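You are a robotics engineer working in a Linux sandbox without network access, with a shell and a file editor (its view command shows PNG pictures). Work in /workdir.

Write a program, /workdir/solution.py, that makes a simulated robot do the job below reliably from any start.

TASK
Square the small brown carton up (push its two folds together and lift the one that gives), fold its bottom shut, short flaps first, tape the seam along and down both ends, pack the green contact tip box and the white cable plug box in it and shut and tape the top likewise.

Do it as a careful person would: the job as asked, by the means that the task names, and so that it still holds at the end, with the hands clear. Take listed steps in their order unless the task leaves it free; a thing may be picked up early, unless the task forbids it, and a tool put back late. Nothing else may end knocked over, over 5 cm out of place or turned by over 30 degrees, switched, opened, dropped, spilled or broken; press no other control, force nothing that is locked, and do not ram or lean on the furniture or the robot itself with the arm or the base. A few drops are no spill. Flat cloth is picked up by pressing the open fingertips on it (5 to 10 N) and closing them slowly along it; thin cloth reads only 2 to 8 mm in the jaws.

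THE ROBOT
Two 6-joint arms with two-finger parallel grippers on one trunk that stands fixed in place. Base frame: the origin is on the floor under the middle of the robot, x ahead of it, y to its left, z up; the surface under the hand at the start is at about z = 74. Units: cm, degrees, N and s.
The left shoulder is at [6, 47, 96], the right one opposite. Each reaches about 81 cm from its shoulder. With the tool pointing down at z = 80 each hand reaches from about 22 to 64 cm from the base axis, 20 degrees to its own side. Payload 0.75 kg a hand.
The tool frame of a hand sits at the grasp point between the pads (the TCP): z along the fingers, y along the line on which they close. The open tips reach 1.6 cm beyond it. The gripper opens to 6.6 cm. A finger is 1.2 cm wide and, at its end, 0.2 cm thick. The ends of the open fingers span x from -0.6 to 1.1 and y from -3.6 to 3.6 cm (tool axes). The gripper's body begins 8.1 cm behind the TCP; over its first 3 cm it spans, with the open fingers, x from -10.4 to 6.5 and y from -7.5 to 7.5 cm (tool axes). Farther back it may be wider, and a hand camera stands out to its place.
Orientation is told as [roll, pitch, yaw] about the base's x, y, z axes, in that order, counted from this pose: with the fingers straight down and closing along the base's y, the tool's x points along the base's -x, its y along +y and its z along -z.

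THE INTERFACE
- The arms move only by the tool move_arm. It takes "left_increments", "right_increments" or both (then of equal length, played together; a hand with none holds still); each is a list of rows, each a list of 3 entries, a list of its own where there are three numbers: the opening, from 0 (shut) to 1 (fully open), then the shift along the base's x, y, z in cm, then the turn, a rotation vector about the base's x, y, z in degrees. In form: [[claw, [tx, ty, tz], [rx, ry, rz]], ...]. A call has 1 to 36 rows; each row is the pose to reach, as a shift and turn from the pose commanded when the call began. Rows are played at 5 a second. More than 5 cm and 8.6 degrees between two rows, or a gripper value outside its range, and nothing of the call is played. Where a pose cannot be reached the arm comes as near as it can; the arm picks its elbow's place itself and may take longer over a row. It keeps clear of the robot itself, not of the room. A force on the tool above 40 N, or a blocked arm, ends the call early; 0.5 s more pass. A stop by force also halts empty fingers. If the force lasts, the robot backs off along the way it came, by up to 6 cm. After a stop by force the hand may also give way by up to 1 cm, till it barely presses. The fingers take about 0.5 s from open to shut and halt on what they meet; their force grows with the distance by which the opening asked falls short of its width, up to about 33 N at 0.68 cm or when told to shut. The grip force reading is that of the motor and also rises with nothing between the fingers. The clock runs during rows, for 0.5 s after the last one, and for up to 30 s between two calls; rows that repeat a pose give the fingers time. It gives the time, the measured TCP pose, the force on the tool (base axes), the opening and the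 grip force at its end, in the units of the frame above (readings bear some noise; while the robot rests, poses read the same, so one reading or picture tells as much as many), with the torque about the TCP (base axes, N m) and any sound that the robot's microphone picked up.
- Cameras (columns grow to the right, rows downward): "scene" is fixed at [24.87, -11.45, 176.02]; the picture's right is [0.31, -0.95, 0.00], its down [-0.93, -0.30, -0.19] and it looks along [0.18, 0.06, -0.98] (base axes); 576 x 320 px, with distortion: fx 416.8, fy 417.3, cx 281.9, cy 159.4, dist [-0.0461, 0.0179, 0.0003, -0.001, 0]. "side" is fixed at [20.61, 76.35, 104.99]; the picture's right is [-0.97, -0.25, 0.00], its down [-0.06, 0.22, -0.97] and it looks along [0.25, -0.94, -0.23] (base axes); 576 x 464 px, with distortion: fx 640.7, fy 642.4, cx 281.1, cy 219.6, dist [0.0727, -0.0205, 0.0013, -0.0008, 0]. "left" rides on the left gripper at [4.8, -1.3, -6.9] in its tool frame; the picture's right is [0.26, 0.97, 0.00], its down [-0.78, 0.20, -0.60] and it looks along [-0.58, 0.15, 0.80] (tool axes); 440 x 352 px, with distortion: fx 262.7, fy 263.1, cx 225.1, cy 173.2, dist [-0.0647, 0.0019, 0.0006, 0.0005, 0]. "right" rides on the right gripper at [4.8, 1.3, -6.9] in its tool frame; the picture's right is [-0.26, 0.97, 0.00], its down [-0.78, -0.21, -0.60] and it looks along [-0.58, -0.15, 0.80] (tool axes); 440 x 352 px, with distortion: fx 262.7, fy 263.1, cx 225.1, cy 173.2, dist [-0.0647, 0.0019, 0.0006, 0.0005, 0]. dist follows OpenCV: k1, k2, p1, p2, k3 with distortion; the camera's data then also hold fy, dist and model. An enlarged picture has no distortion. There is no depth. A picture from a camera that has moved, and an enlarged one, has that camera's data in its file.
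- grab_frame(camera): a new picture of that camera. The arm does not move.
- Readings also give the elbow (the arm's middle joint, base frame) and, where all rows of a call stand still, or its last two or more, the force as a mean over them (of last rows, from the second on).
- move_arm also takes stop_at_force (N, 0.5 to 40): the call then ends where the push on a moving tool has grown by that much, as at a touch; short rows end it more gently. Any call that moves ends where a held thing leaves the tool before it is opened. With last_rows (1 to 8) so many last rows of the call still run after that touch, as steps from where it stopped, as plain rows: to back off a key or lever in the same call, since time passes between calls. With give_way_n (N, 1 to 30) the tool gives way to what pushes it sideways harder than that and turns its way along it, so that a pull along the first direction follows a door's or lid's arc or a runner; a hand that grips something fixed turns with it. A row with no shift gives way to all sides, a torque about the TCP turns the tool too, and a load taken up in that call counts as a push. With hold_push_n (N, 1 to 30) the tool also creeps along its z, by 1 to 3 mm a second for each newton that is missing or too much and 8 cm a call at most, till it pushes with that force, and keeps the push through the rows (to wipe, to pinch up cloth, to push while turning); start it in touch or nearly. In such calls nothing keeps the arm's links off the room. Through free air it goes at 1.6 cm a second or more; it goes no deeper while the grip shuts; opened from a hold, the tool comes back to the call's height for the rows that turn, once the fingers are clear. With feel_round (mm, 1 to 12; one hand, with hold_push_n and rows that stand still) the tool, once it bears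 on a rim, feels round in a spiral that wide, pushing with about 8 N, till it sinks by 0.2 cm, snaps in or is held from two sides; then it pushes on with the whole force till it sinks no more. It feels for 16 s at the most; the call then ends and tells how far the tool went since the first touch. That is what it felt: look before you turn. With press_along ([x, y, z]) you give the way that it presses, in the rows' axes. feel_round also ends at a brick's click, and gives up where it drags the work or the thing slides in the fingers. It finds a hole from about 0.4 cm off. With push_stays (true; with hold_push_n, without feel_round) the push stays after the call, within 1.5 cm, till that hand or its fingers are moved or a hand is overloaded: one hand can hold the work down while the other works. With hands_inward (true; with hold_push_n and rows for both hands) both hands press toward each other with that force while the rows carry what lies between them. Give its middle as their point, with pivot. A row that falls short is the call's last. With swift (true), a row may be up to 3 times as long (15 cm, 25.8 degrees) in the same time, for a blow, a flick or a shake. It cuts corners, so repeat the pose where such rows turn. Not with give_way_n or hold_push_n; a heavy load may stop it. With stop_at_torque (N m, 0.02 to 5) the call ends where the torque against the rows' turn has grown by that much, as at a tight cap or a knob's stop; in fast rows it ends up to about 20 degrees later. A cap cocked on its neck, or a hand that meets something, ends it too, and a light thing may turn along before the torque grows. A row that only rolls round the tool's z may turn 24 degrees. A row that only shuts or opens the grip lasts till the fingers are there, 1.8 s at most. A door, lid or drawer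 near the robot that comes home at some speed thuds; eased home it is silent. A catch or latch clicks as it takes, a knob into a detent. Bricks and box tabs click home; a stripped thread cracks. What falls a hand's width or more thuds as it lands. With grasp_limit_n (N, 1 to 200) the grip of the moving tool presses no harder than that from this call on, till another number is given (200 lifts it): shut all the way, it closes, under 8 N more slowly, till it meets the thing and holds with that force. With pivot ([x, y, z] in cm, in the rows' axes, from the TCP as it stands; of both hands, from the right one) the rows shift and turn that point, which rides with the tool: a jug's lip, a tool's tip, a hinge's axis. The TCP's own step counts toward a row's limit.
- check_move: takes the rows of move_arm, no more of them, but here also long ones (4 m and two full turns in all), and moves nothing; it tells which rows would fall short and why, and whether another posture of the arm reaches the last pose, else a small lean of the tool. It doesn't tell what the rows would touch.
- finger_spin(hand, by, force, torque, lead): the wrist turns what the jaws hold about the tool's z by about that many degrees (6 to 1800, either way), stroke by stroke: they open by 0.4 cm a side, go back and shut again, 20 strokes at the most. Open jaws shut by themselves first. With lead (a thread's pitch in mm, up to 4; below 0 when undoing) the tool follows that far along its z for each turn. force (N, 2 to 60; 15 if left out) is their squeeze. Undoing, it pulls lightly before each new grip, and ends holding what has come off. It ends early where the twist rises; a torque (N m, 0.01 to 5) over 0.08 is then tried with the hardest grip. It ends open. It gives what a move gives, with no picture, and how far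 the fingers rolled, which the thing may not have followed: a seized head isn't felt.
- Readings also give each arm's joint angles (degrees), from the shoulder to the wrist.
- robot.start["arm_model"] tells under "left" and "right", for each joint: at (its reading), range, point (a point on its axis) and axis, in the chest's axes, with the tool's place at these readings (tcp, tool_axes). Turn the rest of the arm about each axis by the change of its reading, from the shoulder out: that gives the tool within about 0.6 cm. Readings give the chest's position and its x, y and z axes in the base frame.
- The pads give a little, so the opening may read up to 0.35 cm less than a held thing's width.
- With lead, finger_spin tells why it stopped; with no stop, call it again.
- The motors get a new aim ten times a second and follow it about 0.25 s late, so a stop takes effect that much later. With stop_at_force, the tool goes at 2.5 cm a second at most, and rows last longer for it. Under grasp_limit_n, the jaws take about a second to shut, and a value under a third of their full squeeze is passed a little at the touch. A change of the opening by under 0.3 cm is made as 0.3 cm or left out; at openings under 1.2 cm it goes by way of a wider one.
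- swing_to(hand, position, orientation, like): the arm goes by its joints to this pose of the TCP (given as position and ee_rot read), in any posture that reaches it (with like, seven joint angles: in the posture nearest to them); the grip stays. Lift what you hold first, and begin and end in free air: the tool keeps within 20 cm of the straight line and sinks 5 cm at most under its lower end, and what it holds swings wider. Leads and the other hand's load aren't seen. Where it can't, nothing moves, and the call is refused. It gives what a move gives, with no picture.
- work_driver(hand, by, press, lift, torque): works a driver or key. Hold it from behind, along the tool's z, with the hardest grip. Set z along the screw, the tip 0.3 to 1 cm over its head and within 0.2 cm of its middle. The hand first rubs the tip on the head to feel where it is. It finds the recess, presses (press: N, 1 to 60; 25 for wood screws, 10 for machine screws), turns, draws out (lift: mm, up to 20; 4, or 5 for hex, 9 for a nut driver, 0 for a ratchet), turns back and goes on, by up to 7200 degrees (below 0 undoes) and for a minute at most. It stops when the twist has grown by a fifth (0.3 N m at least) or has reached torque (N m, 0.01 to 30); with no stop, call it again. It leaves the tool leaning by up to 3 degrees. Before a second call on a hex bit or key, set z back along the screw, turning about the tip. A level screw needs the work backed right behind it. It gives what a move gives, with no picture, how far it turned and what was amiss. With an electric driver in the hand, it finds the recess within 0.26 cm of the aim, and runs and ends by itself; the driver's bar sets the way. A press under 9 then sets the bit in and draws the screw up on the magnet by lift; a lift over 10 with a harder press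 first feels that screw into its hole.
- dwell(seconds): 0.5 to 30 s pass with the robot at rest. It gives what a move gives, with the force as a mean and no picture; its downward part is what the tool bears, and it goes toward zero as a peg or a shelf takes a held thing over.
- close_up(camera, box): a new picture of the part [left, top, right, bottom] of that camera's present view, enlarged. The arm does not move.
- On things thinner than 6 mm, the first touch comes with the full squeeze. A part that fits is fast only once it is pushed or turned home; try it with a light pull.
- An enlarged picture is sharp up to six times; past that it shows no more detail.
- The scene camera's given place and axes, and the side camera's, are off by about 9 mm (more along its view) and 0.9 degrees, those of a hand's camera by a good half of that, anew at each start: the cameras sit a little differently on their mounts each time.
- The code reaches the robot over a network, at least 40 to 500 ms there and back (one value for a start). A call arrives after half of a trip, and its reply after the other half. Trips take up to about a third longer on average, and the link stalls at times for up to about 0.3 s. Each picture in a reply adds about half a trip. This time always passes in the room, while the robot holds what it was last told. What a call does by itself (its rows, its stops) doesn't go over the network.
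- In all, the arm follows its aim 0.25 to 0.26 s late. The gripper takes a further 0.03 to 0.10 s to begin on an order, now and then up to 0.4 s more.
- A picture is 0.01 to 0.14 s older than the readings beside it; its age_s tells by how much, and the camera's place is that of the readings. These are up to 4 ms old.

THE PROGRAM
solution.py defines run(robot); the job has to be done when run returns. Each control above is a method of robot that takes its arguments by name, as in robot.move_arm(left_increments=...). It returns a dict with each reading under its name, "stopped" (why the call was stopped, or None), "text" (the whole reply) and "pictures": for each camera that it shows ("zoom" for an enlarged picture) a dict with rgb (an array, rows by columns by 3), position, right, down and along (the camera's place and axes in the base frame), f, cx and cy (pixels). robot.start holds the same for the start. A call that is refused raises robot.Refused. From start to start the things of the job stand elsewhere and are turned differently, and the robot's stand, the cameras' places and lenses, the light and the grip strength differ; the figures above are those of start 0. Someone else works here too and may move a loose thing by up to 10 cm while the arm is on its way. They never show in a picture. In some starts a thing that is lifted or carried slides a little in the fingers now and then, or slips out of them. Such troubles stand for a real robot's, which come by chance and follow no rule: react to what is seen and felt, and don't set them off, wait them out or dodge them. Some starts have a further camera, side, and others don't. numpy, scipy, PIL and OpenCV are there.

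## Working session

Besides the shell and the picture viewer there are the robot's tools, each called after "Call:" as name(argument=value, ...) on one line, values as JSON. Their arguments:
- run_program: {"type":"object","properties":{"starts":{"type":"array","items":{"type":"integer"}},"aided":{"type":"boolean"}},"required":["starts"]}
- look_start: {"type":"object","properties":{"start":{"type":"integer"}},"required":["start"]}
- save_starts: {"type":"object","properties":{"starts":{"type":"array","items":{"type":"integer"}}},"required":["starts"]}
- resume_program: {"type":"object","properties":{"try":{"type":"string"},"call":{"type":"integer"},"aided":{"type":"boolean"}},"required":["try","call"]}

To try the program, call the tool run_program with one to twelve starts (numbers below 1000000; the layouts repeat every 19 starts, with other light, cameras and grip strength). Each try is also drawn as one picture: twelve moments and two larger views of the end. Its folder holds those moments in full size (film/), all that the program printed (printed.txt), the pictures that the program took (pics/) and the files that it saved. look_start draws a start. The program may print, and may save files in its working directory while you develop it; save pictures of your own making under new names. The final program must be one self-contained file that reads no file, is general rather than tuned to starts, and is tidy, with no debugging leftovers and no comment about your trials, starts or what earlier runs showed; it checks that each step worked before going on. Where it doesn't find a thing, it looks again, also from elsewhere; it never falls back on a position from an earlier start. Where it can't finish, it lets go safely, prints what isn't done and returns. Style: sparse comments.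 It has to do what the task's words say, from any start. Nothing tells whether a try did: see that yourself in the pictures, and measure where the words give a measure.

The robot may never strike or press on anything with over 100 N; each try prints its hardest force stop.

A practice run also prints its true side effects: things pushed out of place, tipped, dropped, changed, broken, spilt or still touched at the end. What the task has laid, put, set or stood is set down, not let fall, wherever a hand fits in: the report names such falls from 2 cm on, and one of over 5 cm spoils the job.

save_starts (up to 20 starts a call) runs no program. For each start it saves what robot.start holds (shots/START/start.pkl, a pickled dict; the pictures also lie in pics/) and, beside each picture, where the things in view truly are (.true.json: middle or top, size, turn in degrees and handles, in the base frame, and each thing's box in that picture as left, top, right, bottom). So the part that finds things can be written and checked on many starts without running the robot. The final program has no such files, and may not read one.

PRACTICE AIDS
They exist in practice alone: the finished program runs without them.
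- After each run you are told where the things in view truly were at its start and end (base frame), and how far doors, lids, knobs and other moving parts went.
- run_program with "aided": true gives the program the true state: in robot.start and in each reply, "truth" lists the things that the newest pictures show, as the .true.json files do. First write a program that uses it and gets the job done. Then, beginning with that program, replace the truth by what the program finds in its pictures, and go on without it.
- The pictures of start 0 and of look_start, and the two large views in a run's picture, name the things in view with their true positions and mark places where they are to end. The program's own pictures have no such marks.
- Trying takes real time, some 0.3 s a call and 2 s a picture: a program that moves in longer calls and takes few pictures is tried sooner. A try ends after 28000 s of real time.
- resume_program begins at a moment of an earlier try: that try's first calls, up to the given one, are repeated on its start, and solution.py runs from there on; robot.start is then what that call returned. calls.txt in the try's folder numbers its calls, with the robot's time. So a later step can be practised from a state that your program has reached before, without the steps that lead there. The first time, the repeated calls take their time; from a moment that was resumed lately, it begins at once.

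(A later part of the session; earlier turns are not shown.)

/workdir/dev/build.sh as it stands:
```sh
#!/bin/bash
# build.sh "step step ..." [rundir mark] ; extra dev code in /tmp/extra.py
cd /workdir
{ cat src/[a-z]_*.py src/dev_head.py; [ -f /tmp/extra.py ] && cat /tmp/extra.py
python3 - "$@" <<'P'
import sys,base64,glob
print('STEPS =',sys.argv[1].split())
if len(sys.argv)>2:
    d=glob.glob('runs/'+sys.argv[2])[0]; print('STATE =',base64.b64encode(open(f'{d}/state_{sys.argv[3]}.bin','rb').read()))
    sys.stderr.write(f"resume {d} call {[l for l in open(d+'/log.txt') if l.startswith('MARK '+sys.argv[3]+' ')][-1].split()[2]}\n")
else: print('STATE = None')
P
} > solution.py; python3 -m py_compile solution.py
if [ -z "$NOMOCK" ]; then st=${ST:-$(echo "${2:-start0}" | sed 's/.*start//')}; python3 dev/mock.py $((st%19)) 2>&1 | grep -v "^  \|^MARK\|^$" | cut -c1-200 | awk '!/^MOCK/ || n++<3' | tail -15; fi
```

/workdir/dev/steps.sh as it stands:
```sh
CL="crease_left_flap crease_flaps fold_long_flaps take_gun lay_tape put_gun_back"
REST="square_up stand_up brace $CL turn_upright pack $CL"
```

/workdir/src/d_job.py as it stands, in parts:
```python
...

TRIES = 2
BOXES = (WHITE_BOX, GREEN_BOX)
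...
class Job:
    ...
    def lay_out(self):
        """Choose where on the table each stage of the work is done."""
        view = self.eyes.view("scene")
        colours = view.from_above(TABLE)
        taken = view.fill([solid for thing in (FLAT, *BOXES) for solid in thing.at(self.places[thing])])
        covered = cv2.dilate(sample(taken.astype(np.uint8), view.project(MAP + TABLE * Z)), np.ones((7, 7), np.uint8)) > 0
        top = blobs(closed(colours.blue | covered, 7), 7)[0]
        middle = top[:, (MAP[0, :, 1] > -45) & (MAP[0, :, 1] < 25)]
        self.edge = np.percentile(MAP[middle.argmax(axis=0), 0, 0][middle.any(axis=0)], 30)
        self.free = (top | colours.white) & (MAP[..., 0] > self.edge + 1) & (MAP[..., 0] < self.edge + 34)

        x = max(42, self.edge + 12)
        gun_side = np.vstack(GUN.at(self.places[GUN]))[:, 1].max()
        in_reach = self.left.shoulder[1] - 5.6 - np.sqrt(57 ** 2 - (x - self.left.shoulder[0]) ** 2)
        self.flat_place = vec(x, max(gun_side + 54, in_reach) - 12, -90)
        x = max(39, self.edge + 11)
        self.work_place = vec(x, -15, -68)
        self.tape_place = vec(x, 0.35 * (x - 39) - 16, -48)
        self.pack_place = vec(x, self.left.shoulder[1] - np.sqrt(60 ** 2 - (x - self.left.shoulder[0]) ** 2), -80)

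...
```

```bash
cd /workdir; cat src/dev_head.py; cat /tmp/extra.py; cat dev/mock.py; cat dev/l.sh
```

```text
# ---- dev
import json, pickle, base64, time, traceback, zlib
np.set_printoptions(precision=2, suppress=True, linewidth=200)
MOCK=globals().get('MOCK',False)
def log(*a):
    open('log.txt','a').write(' '.join(f'{x:.2f}' if isinstance(x,(float,np.floating)) else str(x) for x in a)+'\n')
class Spy:
    "counts calls, logs odd replies"
    def __init__(s,robot,n=0): s.r=robot; s.n=n; s.start=robot.start; s.Refused=robot.Refused; s.truth=robot.start.get('truth'); s.last={}
    def __getattr__(s,name):
        if name.startswith('__'): raise AttributeError(name)
        def f(**kw):
            try: r=getattr(s.r,name)(**kw)
            except s.r.Refused as e:
                log('  refused',name,str(e)[:200]); s.n+=1; raise
            s.n+=1
            if r.get('truth'): s.truth=r['truth']
            if name in('move_arm','swing_to','dwell'):
                s.last=r
                extra=[l for l in r['text'].split('\n') if l and not l.startswith(('clock','left_','right_','chest','left joints','right joints','stops so far'))]
                if extra and not MOCK: log('  >>',s.n,' | '.join(extra)[:200])
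            return r
        return f
def things(t):
    if isinstance(t,dict): t=t.get('things',t)
    return {x['name'].replace('small brown carton','c').replace(' bottom flap','B').replace(' top flap','T').replace(' wall','W').replace('c ','').strip():x for x in t or []}
def tell(t,skip=('shirt','cloth','leaflet','box','gun','rag','towel','inside')):
    T=things(t); W=[T[n]['now'] if n!='backW' else 180-T[n]['now'] for n in ('leftW','rightW','backW') if n in T]
    return (f'W{W[0]:.1f} ' if W else '')+' '.join(f"{n}:{x['now']:.0f}" if 'now' in x else f"{n}:{x.get('centre',x.get('top'))} y{x.get('yaw')} t{x.get('tilt')}" for n,x in sorted(T.items()) if not any(k in n for k in skip) and abs(x.get('now',2))>1.5 and n[-1]!='W')
JOB=None
def errs(h): return f"{h.name[0]}{h.at.p-h.goal.p}"
def probe(tag,pic=False,cam='scene'):
    r=JOB.arms.robot
    if pic: r.grab_frame(camera=cam)
    log('  ',r.n,tag,errs(JOB.left),errs(JOB.right),tell(r.truth) if pic else '')
_travel=Arms.travel
def _travel2(self,paths,*a,**k):
    _travel(self,paths,*a,**k)
    for h in paths:
        d=np.abs(h.q-h.motors-h.offsets).max()
        if d>8: log('  !! posture',self.robot.n,h.name,h.q,h.motors)
Arms.travel=_travel2
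_cal=Eyes.calibrate
def _cal2(self,shots,places):
    pickle.dump({'shots':[(s[0],{k:v for k,v in s[1].__dict__.items() if k!='colours'},s[2]) for s in shots],'places':list(places.values())},open('cal.pkl','wb'))
    ok=_cal(self,shots,places); log('  cal',ok,len(shots),self.arms.left.offsets,self.arms.right.offsets); return ok
Eyes.calibrate=_cal2
TN={'flat carton':'c','carton':'c','tape gun':'red tape gun'}
_loc=Eyes.locate
def true_place(thing,truth):
    T=things(truth); t=T.get(TN.get(thing.name,thing.name))
    if not t or 'centre' not in t: return None
    c=vec(*t['centre'])
    if thing is GUN: c=c+rot(Z,t['yaw'])@vec(3.45,1.07,0)
    if isinstance(thing,Carton):
        W=[T[n]['now'] if n!='backW' else 180-T[n]['now'] for n in ('leftW','rightW','backW') if n in T] or [90]
        c=c+8.68*heading(t['yaw']+(W[0] if thing is UPTURNED else -90))
    return vec(c[0],c[1],t['yaw'])
def _loc2(self,thing,guess,views,*a,**k):
    p=_loc(self,thing,guess,views,*a,**k); t=true_place(thing,self.arms.robot.truth); e=''
    if t is not None and p is not None: e=np.r_[p[:2]-t[:2],wrap(p[2]-t[2],180)].round(1)
    if not MOCK and (isinstance(thing,Carton) or thing is GUN or p is None):
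        pickle.dump((thing.name,thing.size[2],guess,[{k:v for k,v in w.__dict__.items() if k!='colours'} for w in views],self.arms.robot.truth),open(f'loc_{self.arms.robot.n}.pkl','wb'))
    log('  see',self.arms.robot.n,thing.name[:5],len(views),p.round(1) if p is not None else f'None near {guess.round()}',e); return p
Eyes.locate=_loc2
NAMED={n:v for n,v in globals().items() if isinstance(v,Thing)}
def dump(job):
    hs=[{k:(tuple(v) if isinstance(v,Pose) else v) for k,v in h.__dict__.items()} for h in (job.left,job.right)]
    o=job.eyes.overhead[1]; o={k:(v[:1,:1] if k=='rgb' else v) for k,v in o.__dict__.items() if k!='colours'}
    inv={v:n for n,v in NAMED.items()}
    d={k:v for k,v in job.__dict__.items() if k not in('arms','eyes','left','right','places')}; d['idle']=[h.name for h in job.idle]; d['carton']=inv[job.carton]
    return zlib.compress(pickle.dumps((hs,job.eyes.corrections,o,{inv[t]:p for t,p in job.places.items()},d,job.arms.robot.n)))
def restore(robot,b):
    hs,cor,o,pl,d,n=pickle.loads(zlib.decompress(b)); job=Job.__new__(Job); job.floor=95; job.__dict__.update(d); job.places={NAMED[k]:v for k,v in pl.items()}
    if FLAT in job.places and len(job.places[FLAT])==3: job.places[FLAT]=vec(*job.places[FLAT],2)
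    A=job.arms=Arms.__new__(Arms); A.robot=Spy(robot,n); A.heard=''
    for x in hs:
        h=Hand.__new__(Hand); h.outline=OUTLINE; h.__dict__.update({k:(Pose(*v) if k in('reading','command','goal') else v) for k,v in x.items()}); setattr(A,h.name,h); setattr(job,h.name,h)
    job.idle=[getattr(job,n) for n in d.get('idle',('left','right'))]; job.carton=NAMED[d.get('carton','FLAT')]
    if 'idle' not in d: job.work_place=vec(job.work_place[0],-15,-66)
    if 'tape_place' not in d: job.tape_place=vec(job.work_place[0],-16,-48)
    E=job.eyes=Eyes.__new__(Eyes); E.arms=A; E.corrections=cor; v=View.__new__(View); v.__dict__.update(o); E.overhead=('scene',v,None); return job
def mark(name):
    open(f'state_{name}.bin','wb').write(dump(JOB)); log('MARK',name,JOB.arms.robot.n)
def run(robot):
    global JOB
    JOB=restore(robot,base64.b64decode(STATE)) if STATE else Job(Spy(robot))
    try:
        for i,s in enumerate(STEPS):
            t0=time.process_time(); eval(s if "(" in s else s+"()",globals(),{n:getattr(JOB,n) for n in dir(JOB)})
            mark(''.join(c for c in s if c.isalnum() or c=='_')+('T' if JOB.carton is UPRIGHT and s not in('pack','turn_upright') else ''))
            if s=='survey': log('  lay',JOB.edge,JOB.flat_place,JOB.work_place,JOB.pack_place)
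    except Exception as e: log('FAILED',traceback.format_exc()[-500:] if not isinstance(e,Trouble) else str(e)+' @ '+'>'.join(f.name for f in traceback.extract_tb(e.__traceback__)[2:]))
if MOCK:
    def _sq(self): self.break_open(); self.bend_over()
    Job.square_up=_sq
    def _cb(self):
        for b in BOXES*2: self.places[b]=self.rooms_for(b)[0]
        for i,b in ((6,GREEN_BOX),(7,WHITE_BOX)): w=self.arms.robot.r.world; w[i]=(b.at(self.places[b])[0],w[i][1])
    Job.mock_clear=_cb
    _gl=Job.glance
    Job.glance=lambda self,thing,*h: _gl(self,thing,*h) if thing in BOXES and not STATE else True
    _se=Job.search
    Job.search=lambda self,thing: self.places[thing] if thing in self.places and (STATE or thing is not FLAT and thing not in BOXES) else _se(self,thing)
def F():
    r=JOB.arms.robot.last or JOB.arms.robot.start; return f" F l{vec(*r['left_ft_force']).round()} r{vec(*r['right_ft_force']).round()}"
def rec(tag=''):
    r=JOB.arms.robot.last
    for h in (JOB.left,JOB.right):
        q=h.solve(h.command,h.motors)
        if q is not None: open('dq.txt','a').write(json.dumps([h.name,str(tag),(q-h.motors).tolist(),h.motors.tolist(),list(r[h.name+'_ft_force']),list(r[h.name+'_moment']),h.lag.tolist()])+'\n')
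def gshow(tag,cam='scene'):
    r=JOB.arms.robot; h=JOB.right; F_=F(); r.grab_frame(camera=cam); T=things(r.truth); g=T.get('red tape gun')
    if MOCK or not g or 'centre' not in g: log('  ',r.n,tag,errs(h),F_); return
    C=vec(*g['centre']); H=vec(*g['handles'][0]); G=h.at.R@GUN_TOOL.T; d=vec(9.35,1.65,0.1)
    def f(x):
        M=Rotation.from_rotvec(x).as_matrix()@G; e=[*((M@d-(C-H))/0.06),(np.degrees(np.arccos(M[2,2]))-g['tilt'])/0.4,*(G.T@x/vec(.02,.2,.2))]
        e.append(np.hypot(M[0,0],M[1,0])*wrap(bearing(M[:,0])-g['yaw'])/0.4); return e
    x=least_squares(f,np.zeros(3)).x; M=Rotation.from_rotvec(x).as_matrix()@G; P=H+M@vec(23.15,-3.3,0)
    c=true_place(JOB.carton,r.truth) if 'c' in T else JOB.places[JOB.carton]
    if JOB.carton is UPRIGHT: pass
    yaw=c[2]+180*round((JOB.places[JOB.carton][2]-c[2])/180)
    log('  ',r.n,tag,'roller',((P-on_table(c,JOB.carton.size[2]))@rot(Z,yaw)).round(1),'dev',(G.T@np.degrees(x)).round(),'e',(h.at.p-h.goal.p).round(1),'w',h.width,'c',c.round(1))
def fix(): JOB.pack_place=vec(39,-4.3,-80)
def cshow(tag):
    r=JOB.arms.robot; f=F(); r.grab_frame(camera='side'); T=things(r.truth)
    if MOCK: return
    g=lambda n: vec(*T[n]['centre']) if n in T else None
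    L,Rr=g('rightW'),g('leftW'); o=[]
    if L is None or Rr is None: log('  ',r.n,tag,errs(JOB.left),errs(JOB.right),f,tell(r.truth)); return
    ex=unit(Rr-L); m=(L+Rr)/2; ey=g('frontW') if 'frontW' in T else g('c'); ey=unit(ey-m) if ey is not None else unit(m-g('backW')); M=np.column_stack([ex,ey,np.cross(ex,ey)])
    tips=[h.at.p+h.at.R@vec(0,k*h.opening/2,TIP) for h in (JOB.left,JOB.right) for k in ((1,-1) if h.opening else (0,))]
    log('  ',r.n,tag,errs(JOB.left),errs(JOB.right),f,'tips',*[((t-m)@M).round(1) for t in tips],'roll',round(np.degrees(np.arctan2(ey[2],np.cross(Z,ex)@ey))),'z',m[2].round(1))
"""mock.py start : dry run of solution.py on ideal arms with a flat-shaded static world"""
import sys,os,pickle,json,glob
os.makedirs('/tmp/mock',exist_ok=True); os.chdir('/tmp/mock'); open('log.txt','w')
exec(open('/workdir/dev/env.py').read())
class Mock:
    class Refused(Exception): pass
    def __init__(s,st):
        s.start=pickle.load(open(f'/workdir/shots/{st}/start.pkl','rb')); s.T=tr(st); s.n=0
        s.h={n:Hand(n,s.start) for n in('left','right')}; s.p={n:h.reading for n,h in s.h.items()}; s.w={n:6.6 for n in s.h}; s.q={n:h.motors for n,h in s.h.items()}
        s.start['truth']=list(s.T.values()); s.rows=0; s.tip=1; s.held={}; s.gun=0; s.trace=[]
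        s.mount={n:(s.p[n].R.T@View(s.start['pictures'][n]).axes,(View(s.start['pictures'][n]).position-s.p[n].p)@s.p[n].R) for n in s.h}
        s.world=[(c,(205,170,125)) for c in FLAT.at(flat(s.T))]+[(t.at([*s.T[t.name]['centre'][:2],s.T[t.name]['yaw']])[0],c) for t,c in((GREEN_BOX,(60,160,90)),(WHITE_BOX,(235,235,235)))]
        g=s.T.get('red tape gun') or {'centre':[46,-55,77],'yaw':5}; c=vec(*g['centre'])+rot(Z,g['yaw'])@vec(3.45,1.07,0)
        s.world+=[(k,(200,50,50)) for k in GUN.at([c[0],c[1],g['yaw']])]
        E=[27,38,25,36,25,32,27,26,28,33,26,18,27,25,34,26,20,31,27][st%19]; s.back=[(block((x,x+(E-5)/3),(y,y+20),(74,)),(90,90,90)) for x in 5+np.arange(3)*(E-5)/3 for y in range(-100,60,20)]
        for n,t in s.T.items():
            if n.startswith('folded') and 'size' in t: s.back.append((block(*[(-k/2,k/2) for k in t['size'][:2]],(0,))@rot(Z,t['yaw']).T+vec(*t['centre'][:2],76),(230,110,40)))
    def reply(s):
        r={'stopped':None,'text':'heard: rip' if s.gun else '','pictures':{}}
        for n,h in s.h.items():
            r[n+'_position']=s.p[n].p; r[n+'_ee_rot']=Rotation.from_matrix(s.p[n].R@DOWN.T).as_euler('xyz',degrees=True)
            r[n+'_joint angles']=np.insert(s.q[n],2,0); r[n+'_grip_width']=s.w[n]; r[n+'_ft_force']=np.zeros(3); r[n+'_moment']=np.zeros(3); r[n+'_finger_force']=0
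        return r
    def move_arm(s,**k):
        for n,h in s.h.items():
            rows=k.get(n+'_increments')
            if not rows: continue
            assert 1<=len(rows)<=36; last=p0=s.p[n]; s.rows+=len(rows)
            for c,t,r in rows:
                P=Pose(p0.p+t,from_rotvec(r)@p0.R); assert steps_between(last,P,5,8.6)==1 and 0<=c<=1.0001; q=h.solve(P,s.q[n]); s.q[n]=s.q[n] if q is None else q
                if q is None or (q<LIMITS[:,0]).any() or (q>LIMITS[:,1]).any(): open('log.txt','a').write(f'MOCK {n} bad pose {P.p} q {q}\n')
                last=P
            s.p[n]=last; s.w[n]=c*6.6
            for i,t in((6,GREEN_BOX),(7,WHITE_BOX)):
                sol,col=s.world[i]
                if c==0 and i not in s.held and s.w[n]==0 and getattr(s,'tip',None) is not None and len(rows)<8 and np.linalg.norm(p0.p-sol.mean(0)-(TIP+t.size[2]/2)*Z)<5.5 and abs(p0.p[2]+TIP*p0.R[2,2]-sol[:,2].max())<1.2: s.world[i]=(sol+(last.p-p0.p)*vec(1,1,0),col)
                elif s.held.get(i,(None,))[0]==n:
                    s.world[i]=(s.held[i][1]@last.R.T+last.p,col)
                    if c*6.6>t.size[1]: del s.held[i]
                    else: s.w[n]=t.size[1]-.2
                elif c==0 and np.linalg.norm(sol.mean(0)-last.p)<2.5: s.held[i]=(n,(sol-last.p)@last.R); s.w[n]=t.size[1]-.2
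            if s.w[n]==0 and n=='right' and np.linalg.norm(s.world[-1][0].mean(0)-last.p)<6: s.gun=1
            if c>.5 and n=='right': s.gun=0
            if s.gun and n=='right': s.w[n]=2.17
            if s.w[n]==0: s.w[n]=0.26
        return s.reply()
    def swing_to(s,hand,position,orientation,like):
        s.p[hand]=Pose(vec(*position),Rotation.from_euler('xyz',orientation,degrees=True).as_matrix()@DOWN); s.q[hand]=s.h[hand].solve(s.p[hand],np.delete(like,2)); return s.reply()
    def dwell(s,**k): return s.reply()
    def pic(s,cam,box=None):
        p=dict(s.start['pictures'][cam])
        if cam in s.h:
            A=s.p[cam].R@s.mount[cam][0]; p.update(right=A[:,0],down=A[:,1],along=A[:,2],position=s.p[cam].p+s.p[cam].R@s.mount[cam][1])
        if box is not None:
            k=min(576/(box[2]-box[0]),320/(box[3]-box[1])); p.update(f=p['f']*k,fy=None,dist=None,cx=288+(p['cx']-(box[0]+box[2])/2)*k,cy=160+(p['cy']-(box[1]+box[3])/2)*k)
        v=View(p); im=np.zeros_like(p['rgb']); im[:]=(85,120,165)
        im=cv2.resize(im,None,fx=4,fy=4)
        for sol,c in s.back+s.world: cv2.fillConvexPoly(im,cv2.convexHull((((v.project(sol)+.5)*4-.5)*16).astype(np.int32)),c,cv2.LINE_8,4)
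        p['rgb']=cv2.resize(im,v.size,interpolation=cv2.INTER_AREA); return p
    def grab_frame(s,camera): return {'pictures':{camera:s.pic(camera)},'text':'','truth':list(s.T.values())}
    def close_up(s,camera,box): return {'pictures':{'zoom':s.pic(camera,box)},'text':'','truth':list(s.T.values())}
if __name__=='__main__':
    for st in sys.argv[1:]:
        G={'MOCK':True,'__name__':'solution'}; exec(open('/workdir/solution.py').read(),G); m=Mock(int(st))
        if G.get('STATE'):
            j=G['restore'](m,G['base64'].b64decode(G['STATE']))
            for i,t in ((6,'GREEN_BOX'),(7,'WHITE_BOX')): m.world[i]=(G[t].at(j.places[G[t]])[0],m.world[i][1])
            for h in (j.left,j.right): m.p[h.name]=h.command; m.q[h.name]=h.motors
            m.gun=j.right.load is not None
        G['run'](m); open('log.txt','a').write(f'== {st} rows {m.rows}\n')
    print(open('log.txt').read())
#!/bin/bash
# l.sh [n lines] [run]
cd /workdir; d=$(ls -d runs/${2}*/ | sort -V | tail -1); echo $d; cut -c1-${W:-190} $d/log.txt | tail -${1:-40}; tail -5 $d/printed.txt
```

```bash
cd /workdir; cat /tmp/t.py; cat dev/env.py
```

```text
exec(open('dev/env.py').read())
h=HR
for fx,fy,wx in ((42,-6.3,39),(42,-14.8,39),(42,1,39),(40,-6.3,39),(44,-6,39),(45,-6,44),(50,-6.3,49)):
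  for yaw in (-90,-85,-95):
    o=[]
    for turn in (-180,0):
      for slant in (25,15,35,45):
        poses=[]; start,end=vec(fx,fy,74+8.85),vec(wx,-15,74+18)
        for done in np.linspace(0,1,13):
            tilt, over = min(135 * done, 90), max(done - 0.25, 0) / 0.75
            M = rot(Z, yaw + 90 + (-68 - yaw + turn) * over) @ rot(Y, tilt)
            middle = start + (end - start) * vec(over, over, min(tilt / 30, 1))
            poses.append(Pose(middle + M @ vec(-12.2, 0, 8.7), M @ aim(slant, 90, -90)))
        P=[shifted(backed(poses[0], 5), 1.5 * Z, OPEN), *poses, shifted(poses[-1], -4.6 * Z)]
        o.append(f"{h.plan(P)[0]:.0f}/{h.plan(P[1:])[0]:.0f}({h.off_platform(P[0]):.1f})")
    print(fx,fy,yaw,*o)
import glob,json,pickle,re,sys
exec(''.join(open(_f).read() for _f in sorted(glob.glob('/workdir/src/[a-z]_*.py'))))
from PIL import Image
np.set_printoptions(precision=2, suppress=True, linewidth=200)
def load(f):
    p=json.load(open(f.replace('.png','.json')))
    p={k:(np.array(v) if isinstance(v,list) else v) for k,v in p.items()}
    p['rgb']=np.array(Image.open(f).convert('RGB')); return p
def tr(i):
    T={}
    for f in glob.glob(f'/workdir/shots/{i%19}/pics/000_*.true.json'):
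        t=json.load(open(f)); t=t if isinstance(t,list) else t['things']
        for x in t: T[x['name']]=x
    return T
def draw(view,solids,col=(255,255,0),im=None):
    im=view.rgb.copy() if im is None else im
    for c in solids: cv2.polylines(im,[cv2.convexHull((view.project(c)*16).astype(np.int32))],True,col,1,cv2.LINE_AA,4)
    return im
def sheet(ims,cols,f='/workdir/m1.png',s=1):
    ims=[cv2.resize(i,None,fx=s,fy=s,interpolation=cv2.INTER_AREA) for i in ims]
    h=max(i.shape[0] for i in ims); w=max(i.shape[1] for i in ims); W=np.zeros((h*((len(ims)+cols-1)//cols),w*cols,3),np.uint8)
    for k,i in enumerate(ims): W[k//cols*h:k//cols*h+i.shape[0],k%cols*w:k%cols*w+i.shape[1]]=i
    cv2.imwrite(f,W[...,::-1])
S0=pickle.load(open('/workdir/shots/0/start.pkl','rb')); HL,HR=Hand('left',S0),Hand('right',S0)
def flat(T):
    "front wall centre and yaw of the flat carton from truth"
    n='small brown carton'
    if n in T: return vec(*T[n]['centre'][:2],T[n]['yaw'])
    ax=[T[k]['axis'] for k in (n+' back bottom flap',) if k in T]+[[-T[k]['axis'][1],T[k]['axis'][0]] for k in (n+' back wall',) if k in T]
    yaw=bearing(np.mean([a[:2] for a in ax],0)); return vec(*(vec(*T[n+' back wall']['centre'])-17*heading(yaw))[:2],yaw)
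```

```bash
cd /workdir; sed -i 's/shifted(backed(poses\[0\], 5), 1.5 \* Z, OPEN)/shifted(backed(poses[0], 5), 2.2 * Z, OPEN)/' src/e_flaps.py; sed -i 's/x = max(42, self.edge + 12)/x = max(44, self.edge + 12)/; s/^TRIES = 2/TRIES = 6/' src/d_job.py; . dev/steps.sh; NOMOCK=1 dev/build.sh "survey mock_clear $REST"; time python3 dev/mock.py $(seq 0 18) | grep "^FAILED\|^==\|^MOCK\|!!" | cut -c1-220
```

```text
== 0 rows 3729
FAILED cannot take hold of the tape gun @ take_gun
== 1 rows 2032
== 2 rows 3682
FAILED cannot take hold of the tape gun @ take_gun
== 3 rows 1992
== 4 rows 3719
== 5 rows 3717
== 6 rows 3722
== 7 rows 3729
== 8 rows 3735
== 9 rows 3631
== 10 rows 3729
== 11 rows 3726
== 12 rows 3723
== 13 rows 3743
== 14 rows 3559
== 15 rows 3697
== 16 rows 3723
== 17 rows 3757
== 18 rows 3700
real	3m31.265s
user	4m14.588s
sys	0m4.773s
```

```bash
cd /workdir; . dev/steps.sh; NOMOCK=1 dev/build.sh "survey clear_boxes $REST"
```

```text
(no output)
```

Call:
run_program(starts=[1,4,11], aided=true)

```text
start 1: the program ran to its end; ended at 437 s after 271 calls; force stops 0; side effects: sp carton back bottom is still touched; sp carton does not stay where it was left; picture: runs/089_start1/film.png
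truly, at the start (base frame, cm): green contact tip box middle [46.7, 13.8, 75.7], turned 57.0 degrees; small brown carton inside top [44.1, -10.1, 82.8], turned -72.0 degrees; white cable plug box middle [58.4, 14.1, 76.2], turned 93.0 degrees; small brown carton front bottom flap middle [39.4, -11.6, 74.2], turned to 0.0 degrees (shut 90.0, open 0.0); small brown carton left bottom flap middle [38.7, -8.2, 74.9], turned to 0.0 degrees (shut 90.0, open 0.0); small brown carton back bottom flap middle [44.5, -27.8, 75.2], turned to 0.0 degrees (shut 90.0, open 0.0); small brown carton left wall middle [47.3, -5.4, 74.9], turned to 2.0 degrees (shut 90.0, open 0.0); small brown carton right bottom flap middle [46.0, -31.0, 74.5], turned to -0.0 degrees (shut 90.0, open 0.0); small brown carton back wall middle [53.5, -25.0, 75.2], turned to 178.0 degrees (shut 90.0, open 0.0); small brown carton right wall middle [54.6, -28.3, 74.5], turned to 2.0 degrees (shut 90.0, open 0.0); small brown carton left top flap middle [55.8, -2.7, 74.9], turned to 0.0 degrees (shut 90.0, open 0.0); small brown carton front top flap middle [57.3, -5.9, 74.2], turned to 0.0 degrees (shut 90.0, open 0.0); small brown carton back top flap middle [62.4, -22.1, 75.2], turned to 0.0 degrees (shut 90.0, open 0.0); small brown carton right top flap middle [63.1, -25.6, 74.5], turned to -0.0 degrees (shut 90.0, open 0.0); folded orange t-shirt middle [61.0, 46.6, 76.9], turned -89.0 degrees; folded orange t-shirt middle [61.6, 45.8, 74.9], turned -91.0 degrees
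truly, at the end (base frame, cm): small brown carton middle [51.9, -12.4, 87.9], turned 112.0 degrees; green contact tip box middle [42.5, 26.0, 75.7], turned 56.0 degrees; small brown carton inside top [43.7, -15.6, 92.2], turned 112.0 degrees; white cable plug box middle [60.4, 20.1, 76.2], turned 94.0 degrees; small brown carton right bottom flap middle [40.7, -8.3, 92.5], turned to 87.0 degrees (shut 90.0, open 0.0); small brown carton back bottom flap middle [38.2, -17.7, 96.0], turned to 40.9 degrees (shut 90.0, open 0.0); small brown carton right wall middle [39.2, -4.4, 87.5], turned to 89.5 degrees (shut 90.0, open 0.0); small brown carton front bottom flap middle [49.5, -13.2, 96.6], turned to 32.4 degrees (shut 90.0, open 0.0); small brown carton back wall middle [35.8, -18.9, 87.7], turned to 90.5 degrees (shut 90.0, open 0.0); small brown carton left bottom flap middle [46.7, -22.9, 92.9], turned to 86.1 degrees (shut 90.0, open 0.0); small brown carton right top flap middle [39.4, -4.6, 78.5], turned to 1.4 degrees (shut 90.0, open 0.0); small brown carton left wall middle [48.4, -26.9, 88.0], turned to 89.5 degrees (shut 90.0, open 0.0); small brown carton back top flap middle [36.0, -19.0, 78.3], turned to 0.4 degrees (shut 90.0, open 0.0); small brown carton front top flap middle [52.0, -12.6, 78.5], turned to 0.5 degrees (shut 90.0, open 0.0); small brown carton left top flap middle [48.6, -27.0, 79.0], turned to 1.1 degrees (shut 90.0, open 0.0)
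truly, parts that move: small brown carton front bottom flap turns from 90 (shut) to 0 (open) degrees: 0 at the start, -0.8 to 59.6 on the way, 32.4 at the end; small brown carton left bottom flap turns from 90 (shut) to 0 (open) degrees: 0 at the start, 0 to 107 on the way, 86.1 at the end; small brown carton back bottom flap turns from 90 (shut) to 0 (open) degrees: 0 at the start, -7.3 to 61.2 on the way, 40.9 at the end; small brown carton left wall turns from 90 (shut) to 0 (open) degrees: 2 at the start, 2 to 135 on the way, 89.5 at the end; small brown carton right bottom flap turns from 90 (shut) to 0 (open) degrees: -0 at the start, -0 to 114.5 on the way, 87 at the end; small brown carton back wall turns from 90 (shut) to 0 (open) degrees: 178 at the start, 45 to 178 on the way, 90.5 at the end; small brown carton right wall turns from 90 (shut) to 0 (open) degrees: 2 at the start, 2 to 135 on the way, 89.5 at the end; small brown carton left top flap turns from 90 (shut) to 0 (open) degrees: 0 at the start, 0 to 2.5 on the way, 1.1 at the end

start 4: the program ran to its end; ended at 64 s after 29 calls; force stops 0; side effects: none; picture: runs/089_start4/film.png
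truly, at the start (base frame, cm): small brown carton middle [42.5, -26.7, 74.2], turned -103.0 degrees; green contact tip box middle [38.2, 9.6, 75.7], turned 139.0 degrees; small brown carton inside top [38.2, -25.8, 82.8], turned -103.0 degrees; white cable plug box middle [54.9, 1.2, 76.2], turned -30.0 degrees; small brown carton back bottom flap middle [29.7, -41.3, 75.2], turned to 0.0 degrees (shut 90.0, open 0.0); small brown carton front bottom flap middle [33.4, -24.7, 74.2], turned to 0.0 degrees (shut 90.0, open 0.0); small brown carton left bottom flap middle [34.5, -21.4, 74.9], turned to 0.0 degrees (shut 90.0, open 0.0); small brown carton back wall middle [38.8, -43.3, 75.2], turned to 178.0 degrees (shut 90.0, open 0.0); small brown carton right bottom flap middle [29.3, -44.8, 74.5], turned to -0.0 degrees (shut 90.0, open 0.0); small brown carton left wall middle [43.3, -23.3, 74.9], turned to 2.0 degrees (shut 90.0, open 0.0); small brown carton back top flap middle [48.0, -45.4, 75.2], turned to 0.0 degrees (shut 90.0, open 0.0); folded orange t-shirt middle [51.0, 36.6, 76.9], turned -89.0 degrees; small brown carton front top flap middle [51.7, -28.8, 74.2], turned to 0.0 degrees (shut 90.0, open 0.0); small brown carton left top flap middle [52.1, -25.3, 74.9], turned to 0.0 degrees (shut 90.0, open 0.0); folded orange t-shirt middle [51.6, 35.8, 74.9], turned -91.0 degrees
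truly, at the end (base frame, cm): small brown carton middle [42.5, -26.7, 74.2], turned -103.0 degrees; green contact tip box middle [38.2, 9.6, 75.7], turned 139.0 degrees; small brown carton inside top [38.2, -25.8, 82.8], turned -103.0 degrees; white cable plug box middle [54.9, 1.2, 76.2], turned -30.0 degrees; small brown carton back bottom flap middle [29.7, -41.3, 75.2], turned to 0.0 degrees (shut 90.0, open 0.0); small brown carton right bottom flap middle [29.3, -44.8, 74.5], turned to -0.0 degrees (shut 90.0, open 0.0); small brown carton back wall middle [38.8, -43.3, 75.2], turned to 178.0 degrees (shut 90.0, open 0.0); small brown carton front bottom flap middle [33.4, -24.7, 74.2], turned to 0.0 degrees (shut 90.0, open 0.0); small brown carton left bottom flap middle [34.5, -21.4, 74.9], turned to 0.0 degrees (shut 90.0, open 0.0); small brown carton back top flap middle [48.0, -45.4, 75.2], turned to 0.0 degrees (shut 90.0, open 0.0); small brown carton left wall middle [43.3, -23.3, 74.9], turned to 2.0 degrees (shut 90.0, open 0.0); small brown carton front top flap middle [51.7, -28.8, 74.2], turned to 0.0 degrees (shut 90.0, open 0.0); small brown carton left top flap middle [52.1, -25.3, 74.9], turned to 0.0 degrees (shut 90.0, open 0.0)
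truly, parts that move: small brown carton back bottom flap turns from 90 (shut) to 0 (open) degrees: 0 at the start, 0 to 0 on the way, 0 at the end; small brown carton front bottom flap turns from 90 (shut) to 0 (open) degrees: 0 at the start, 0 to 0 on the way, 0 at the end; small brown carton left bottom flap turns from 90 (shut) to 0 (open) degrees: 0 at the start, 0 to 0 on the way, 0 at the end; small brown carton back wall turns from 90 (shut) to 0 (open) degrees: 178 at the start, 178 to 178 on the way, 178 at the end; small brown carton right bottom flap turns from 90 (shut) to 0 (open) degrees: -0 at the start, -0 to -0 on the way, -0 at the end; small brown carton left wall turns from 90 (shut) to 0 (open) degrees: 2 at the start, 2 to 2 on the way, 2 at the end; small brown carton back top flap turns from 90 (shut) to 0 (open) degrees: 0 at the start, 0 to 0 on the way, 0 at the end; small brown carton front top flap turns from 90 (shut) to 0 (open) degrees: 0 at the start, 0 to 0 on the way, 0 at the end

start 11: the program ran to its end; ended at 206 s after 126 calls; force stops 0; side effects: sp carton right is still touched; sp carton back is still touched; sp carton left is still touched; picture: runs/089_start11/film.png
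truly, at the start (base frame, cm): small brown carton middle [36.2, -7.4, 74.2], turned -84.0 degrees; green contact tip box middle [37.4, 21.5, 75.7], turned 102.0 degrees; small brown carton inside top [31.7, -7.8, 82.8], turned -84.0 degrees; white cable plug box middle [49.2, 14.2, 76.2], turned -141.0 degrees; small brown carton back wall middle [37.9, -24.3, 75.2], turned to 178.0 degrees (shut 90.0, open 0.0); small brown carton back top flap middle [47.2, -23.4, 75.2], turned to 0.0 degrees (shut 90.0, open 0.0); small brown carton right wall middle [38.2, -27.8, 74.5], turned to 2.0 degrees (shut 90.0, open 0.0); small brown carton left wall middle [35.8, -3.9, 74.9], turned to 2.0 degrees (shut 90.0, open 0.0); small brown carton back bottom flap middle [28.5, -25.2, 75.2], turned to 0.0 degrees (shut 90.0, open 0.0); small brown carton front top flap middle [45.5, -6.5, 74.2], turned to 0.0 degrees (shut 90.0, open 0.0); small brown carton right top flap middle [47.2, -26.9, 74.5], turned to -0.0 degrees (shut 90.0, open 0.0); small brown carton left top flap middle [44.8, -3.0, 74.9], turned to 0.0 degrees (shut 90.0, open 0.0); small brown carton front bottom flap middle [26.8, -8.3, 74.2], turned to 0.0 degrees (shut 90.0, open 0.0); small brown carton right bottom flap middle [29.3, -28.7, 74.5], turned to -0.0 degrees (shut 90.0, open 0.0); small brown carton left bottom flap middle [26.9, -4.8, 74.9], turned to 0.0 degrees (shut 90.0, open 0.0); carton leaflet middle [71.0, -21.0, 87.3], turned -90.0 degrees
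truly, at the end (base frame, cm): small brown carton middle [44.1, -3.2, 74.2], turned -88.0 degrees; green contact tip box middle [37.4, 21.5, 75.7], turned 102.0 degrees; small brown carton inside top [39.7, -3.3, 82.8], turned -88.0 degrees; white cable plug box middle [47.8, 26.0, 76.2], turned -150.0 degrees; small brown carton left wall middle [43.8, 10.0, 82.8], turned to 97.1 degrees (shut 90.0, open 0.0); small brown carton right wall middle [44.5, -14.3, 82.8], turned to 97.1 degrees (shut 90.0, open 0.0); small brown carton left top flap middle [52.8, 10.3, 82.8], turned to 0.0 degrees (shut 90.0, open 0.0); small brown carton left bottom flap middle [34.8, 9.8, 82.8], turned to 0.0 degrees (shut 90.0, open 0.0); small brown carton back wall middle [44.1, -1.1, 91.4], turned to 82.9 degrees (shut 90.0, open 0.0); small brown carton right bottom flap middle [35.5, -14.6, 82.8], turned to 0.0 degrees (shut 90.0, open 0.0); small brown carton right top flap middle [53.5, -14.1, 82.8], turned to 0.0 degrees (shut 90.0, open 0.0); small brown carton back bottom flap middle [34.7, -1.4, 91.4], turned to 0.0 degrees (shut 90.0, open 0.0); small brown carton back top flap middle [53.5, -0.8, 91.4], turned to 0.0 degrees (shut 90.0, open 0.0); small brown carton front top flap middle [53.5, -3.0, 74.2], turned to 0.9 degrees (shut 90.0, open 0.0); small brown carton front bottom flap middle [34.8, -3.5, 74.2], turned to 0.3 degrees (shut 90.0, open 0.0); carton leaflet middle [71.0, -21.0, 87.3], turned -90.0 degrees
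truly, parts that move: small brown carton back wall turns from 90 (shut) to 0 (open) degrees: 178 at the start, 80.5 to 178 on the way, 82.9 at the end; small brown carton back top flap turns from 90 (shut) to 0 (open) degrees: 0 at the start, 0 to 0 on the way, 0 at the end; small brown carton right wall turns from 90 (shut) to 0 (open) degrees: 2 at the start, 2 to 99.5 on the way, 97.1 at the end; small brown carton left wall turns from 90 (shut) to 0 (open) degrees: 2 at the start, 2 to 99.5 on the way, 97.1 at the end; small brown carton back bottom flap turns from 90 (shut) to 0 (open) degrees: 0 at the start, 0 to 0 on the way, 0 at the end; small brown carton front top flap turns from 90 (shut) to 0 (open) degrees: 0 at the start, 0 to 1 on the way, 0.9 at the end; small brown carton right top flap turns from 90 (shut) to 0 (open) degrees: -0 at the start, -0 to -0 on the way, 0 at the end; small brown carton left top flap turns from 90 (shut) to 0 (open) degrees: 0 at the start, 0 to 0 on the way, 0 at the end
```

```bash
cd /workdir; for s in 4 11; do echo; cut -c1-200 runs/089_start$s/log.txt | tail -45; done; tail -22 runs/089_start1/log.txt | cut -c1-220
```

```text
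  see 5 flat  2 [  41.2  -28.2 -102.3] [-1.3 -1.5  0.7]
  see 7 white 2 [ 53.5  -0.  -30.6] [-1.4 -1.2 -0.6]
  see 9 green 2 [ 36.8   8.4 -41.3] [-1.4 -1.2 -0.3]
  >> 29 right hand out of reach, approached as far as the arm can: row 17 (row 17: the arm would meet the robot's body; short by 0.5 cm and 2.0 degrees)
FAILED the arm was stopped: out of reach @ survey>calibrate>_travel2>travel>move

  see 5 flat  2 [ 33.4  -7.9 -84.7] [-2.8 -0.5 -0.7]
  see 7 white 2 [46.4 13.3 38.9] [-2.8 -0.9 -0.1]
  see 9 green 2 [ 34.8  20.7 -78.1] [-2.6 -0.8 -0.1]
  cal True 15 [ 0.35 -0.13  0.31 -1.25  0.72  2.29] [ 1.49 -0.08 -0.26 -2.98  1.03 -0.42]
  see 43 tape  2 [ 48.5 -53.5  -0.5] [-0.1 -0.1 -0.5]
MARK survey 45
  lay 21.00 [ 44.    -6.19 -90.  ] [ 39. -15. -68.] [ 39.    -3.12 -80.  ]
  see 47 white 1 [48.8 14.2 39.4] [-0.4  0.   0.4]
   53 lifted 5.46 l[0.34 0.23 0.19] r[-0.03  0.12 -0.45] 
  see 58 white 1 [47.4 26.1 29.7] [-0.4  0.1 -0.3]
MARK clear_boxes 59
  see 62 flat  2 [ 35.9  -7.2 -84.3   1.6] [-0.3  0.2 -0.3]
   65 drag l[-0.3  -0.15 -0.2 ] r[-0.13  0.21  0.28] 
  see 68 flat  2 [ 43.7  -5.9 -84.9   2.2] [-0.2  0.3  0.1]
  see 71 flat  2 [ 43.7  -5.9 -84.8   1.8] [-0.2  0.3  0.2]
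   74 drag l[-0.4 -0.2 -0.2] r[ 0.03 -0.28 -0.02] 
  see 77 flat  2 [ 43.7  -5.9 -88.9   1.8] [-0.2  0.3  0.1]
  see 81 flat  3 [ 43.6  -5.9 -88.9   2.1] [-0.3  0.3  0.1]
   89 2  F l[-5. 11.  4.] r[ -5. -12.   1.] l[-0.18 -0.52  0.11] r[ 0.22  0.48 -0.04] W2.0 c:[43.8, -5.4, 74.2] y-89.0 t0
   91 2  F l[-4. 12.  4.] r[ -5. -14.   2.] l[-0.08 -0.41  0.1 ] r[0.32 0.09 0.11] W2.0 c:[43.9, -5.3, 74.2] y-89.0 t0
   93 8  F l[-5. 12.  5.] r[  1. -12.  -4.] l[-0.05 -0.41  0.14] r[ 0.12  0.06 -0.06] W2.0 c:[43.9, -5.2, 74.7] y-89.0 t2
   95 18  F l[-5. 13.  5.] r[  1. -14.  -3.] l[ 0.   -0.37  0.15] r[ 0.25 -0.22 -0.15] W2.0 c:[44.0, -5.1, 75.5] y-89.0 t6
   97 32  F l[-3. 12.  6.] r[ -0. -18.   0.] l[ 0.21 -0.17  0.15] r[ 0.48 -1.12 -0.24] W2.0 c:[44.1, -4.8, 76.5] y-89.0 t11
   99 55  F l[4. 8. 7.] r[-4. -9.  3.] l[0.29 0.38 0.2 ] r[ 0.06  0.33 -0.07] W53.9 c:[44.1, -4.6, 74.3] y-90.0 t1
   101 74  F l[ 0. 12. 12.] r[-4. -9.  7.] l[0.3  0.52 0.28] r[0.11 0.13 0.04] W72.6 c:[44.1, -4.5, 74.4] y-89.0 t1
   104 free l[-0.31  0.24 -0.12] r[-0.11  0.06 -0.48] W15.8 c:[43.9, -4.6, 74.2] y-89.0 t0
  see 106 flat  2 [ 43.7  -4.3 -89.   16.4] [-0.2  0.3  0. ]
  see 110 flat  3 [ 43.6  -4.3 -89.   16.5] [-0.3  0.3  0. ]
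   117 21  F l[-4.  8.  6.] r[-1. -1. -4.] l[ 0.28 -0.62  0.14] r[-0.44  1.08 -0.3 ] W24.4 c:[43.9, -3.9, 74.2] y-89.0 t0
   119 40  F l[ 7. -4.  1.] r[ 2. -1. -5.] l[ 0.13 -0.66  0.17] r[-0.52  0.86 -0.6 ] W40.4 c:[43.8, -4.0, 74.4] y-89.0 t1
   121 59  F l[0. 0. 2.] r[ 0. -7. -0.] l[ 0.08 -0.3   0.19] r[-0.11 -0.07 -0.54] W52.0 c:[43.9, -3.7, 75.0] y-89.0 t3
   123 78  F l[-4.  8. 13.] r[ -5. -14.   7.] l[0.31 0.21 0.2 ] r[ 0.37 -0.49 -0.73] W69.3 c:[44.1, -3.3, 74.8] y-88.0 t1
   125 97  F l[-3. 10. 13.] r[-8. -8. 20.] l[0.27 0.2  0.23] r[ 0.02  0.63 -0.05] W99.5 c:[44.1, -3.3, 74.5] y-88.0 t2
  >> 126 stopped in row 1 (right hand): the held thing left the tool; the commanded pose is now the measured one
FAILED the arm was stopped: stopped in row 1 (right hand): the held thing left the tool; the commanded pose is now the measured one @ square_up>bend_over>move
  see 210 carto 3 [ 46.2 -16.1 -69.1   7.7  -0.6   0.    0.1] [ 0.3 -0.2 -0.1]
   215  F l[-4. 11.  9.] r[ 4. -3. -1.] l[0.15 0.16 1.23] r[0.39 0.1  0.94] W82.3 backB:-7 c:[54.9, -13.4, 87.6] y114.0 t90 leftB:4 rightB:54
   217  F l[ 2. -2.  4.] r[ 3. -0. -2.] l[-0.22 -0.31  0.58] r[0.26 0.32 0.9 ] W87.7 backT:2 c:[53.3, -12.1, 88.4] y110.0 t91 rightB:114
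   219  F l[ 0.  0. -3.] r[ 3. -0. -1.] l[-0.28 -0.15 -0.24] r[0.29 0.31 0.96] W87.5 c:[53.2, -11.5, 87.6] y106.0 t90 rightB:60
MARK crease_left_flap 220
  see 223 carto 2 [ 45.2 -13.9 -74.4   2.2  -0.6  -0.7   3.5] [ 0.4 -0.4 -0.4]
  see 228 carto 2 [ 45.3 -13.9 -74.2   2.3   0.1  -1.5   3.6] [ 0.5 -0.4 -0.2]
   233 pinched 0.25 l[ 0.   -0.15  0.24] r[0.27 0.4  1.24] W87.2 c:[53.3, -11.5, 87.8] y105.0 t90 rightB:60
  see 234 carto 1 [ 45.6 -13.8 -74.8   2.8   1.5  -3.5   3.7] [ 0.8 -0.4  0.2]
  see 236 carto 1 [ 47.6 -14.7 -68.2   2.8   4.5  -6.3   3.7] [ 1.3 -0.1 -0.2]
   242  F l[ 2. -2.  0.] r[12.  0.  5.] l[-0.15  0.02  0.13] r[ 0.54 -0.52  2.19] W87.4 backT:2 c:[54.2, -11.8, 87.7] y110.0 t90 leftB:42 rightB:60
   244  F l[ 2. -3. -0.] r[1. 1. 5.] l[-0.24 -0.06  0.13] r[-0.31  0.06  1.92] W87.7 c:[54.1, -11.8, 87.7] y111.0 t90 leftB:107 rightB:60
   246  F l[ 3. -2.  1.] r[-9.  0. -2.] l[-0.27 -0.03  0.17] r[ 0.18 -0.14  1.77] W87.4 c:[54.3, -11.8, 87.7] y112.0 t90 leftB:55 rightB:60
   250 both F l[ 3. -4. -0.] r[0. 4. 9.] l[-0.33 -0.09  0.27] r[0.24 0.8  1.98] W92.2 c:[54.9, -11.5, 87.8] y116.0 t91 leftB:85 rightB:82
   252 twisted l[ 0.03 -0.36  1.93] r[0.12 0.76 1.46] W90.3 c:[55.0, -11.5, 87.6] y117.0 t90 frontB:38 leftB:89 rightB:87
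   255 twisted l[ 0.19 -0.26  1.71] r[0.39 0.08 1.29] W90.9 c:[55.6, -11.7, 88.1] y114.0 t90 frontB:60 frontT:3 leftB:87 rightB:88
  see 261 carto 2 [ 44.  -15.6 -67.    2.3  57.7  15.9  88. ] [ 0.4 -0.1  0. ]
  see 264 carto 2 [ 44.  -15.7 -67.    1.7  39.7  -1.6  88. ] [ 0.4 -0.2  0. ]
   267 pinched 0.25 l[ 0.08 -0.06 -0.14] r[ 0.52 -0.09  0.6 ] W90.8 c:[51.6, -12.1, 87.7] y112.0 t90 frontB:32 leftB:84 rightB:87
   269 twisted l[-0.09 -0.09  0.58] r[ 0.52 -0.09  0.7 ] W89.4 backB:61 c:[51.9, -12.5, 88.0] y113.0 t91 frontB:35 leftB:88 rightB:88
  >> 271 right hand out of reach, approached as far as the arm can: row 1 (row 1: the arm is stretched; short by 2.3 cm and 1.0 degrees)
FAILED the arm was stopped: out of reach @ crease_flaps>rest>_travel2>travel>move
```

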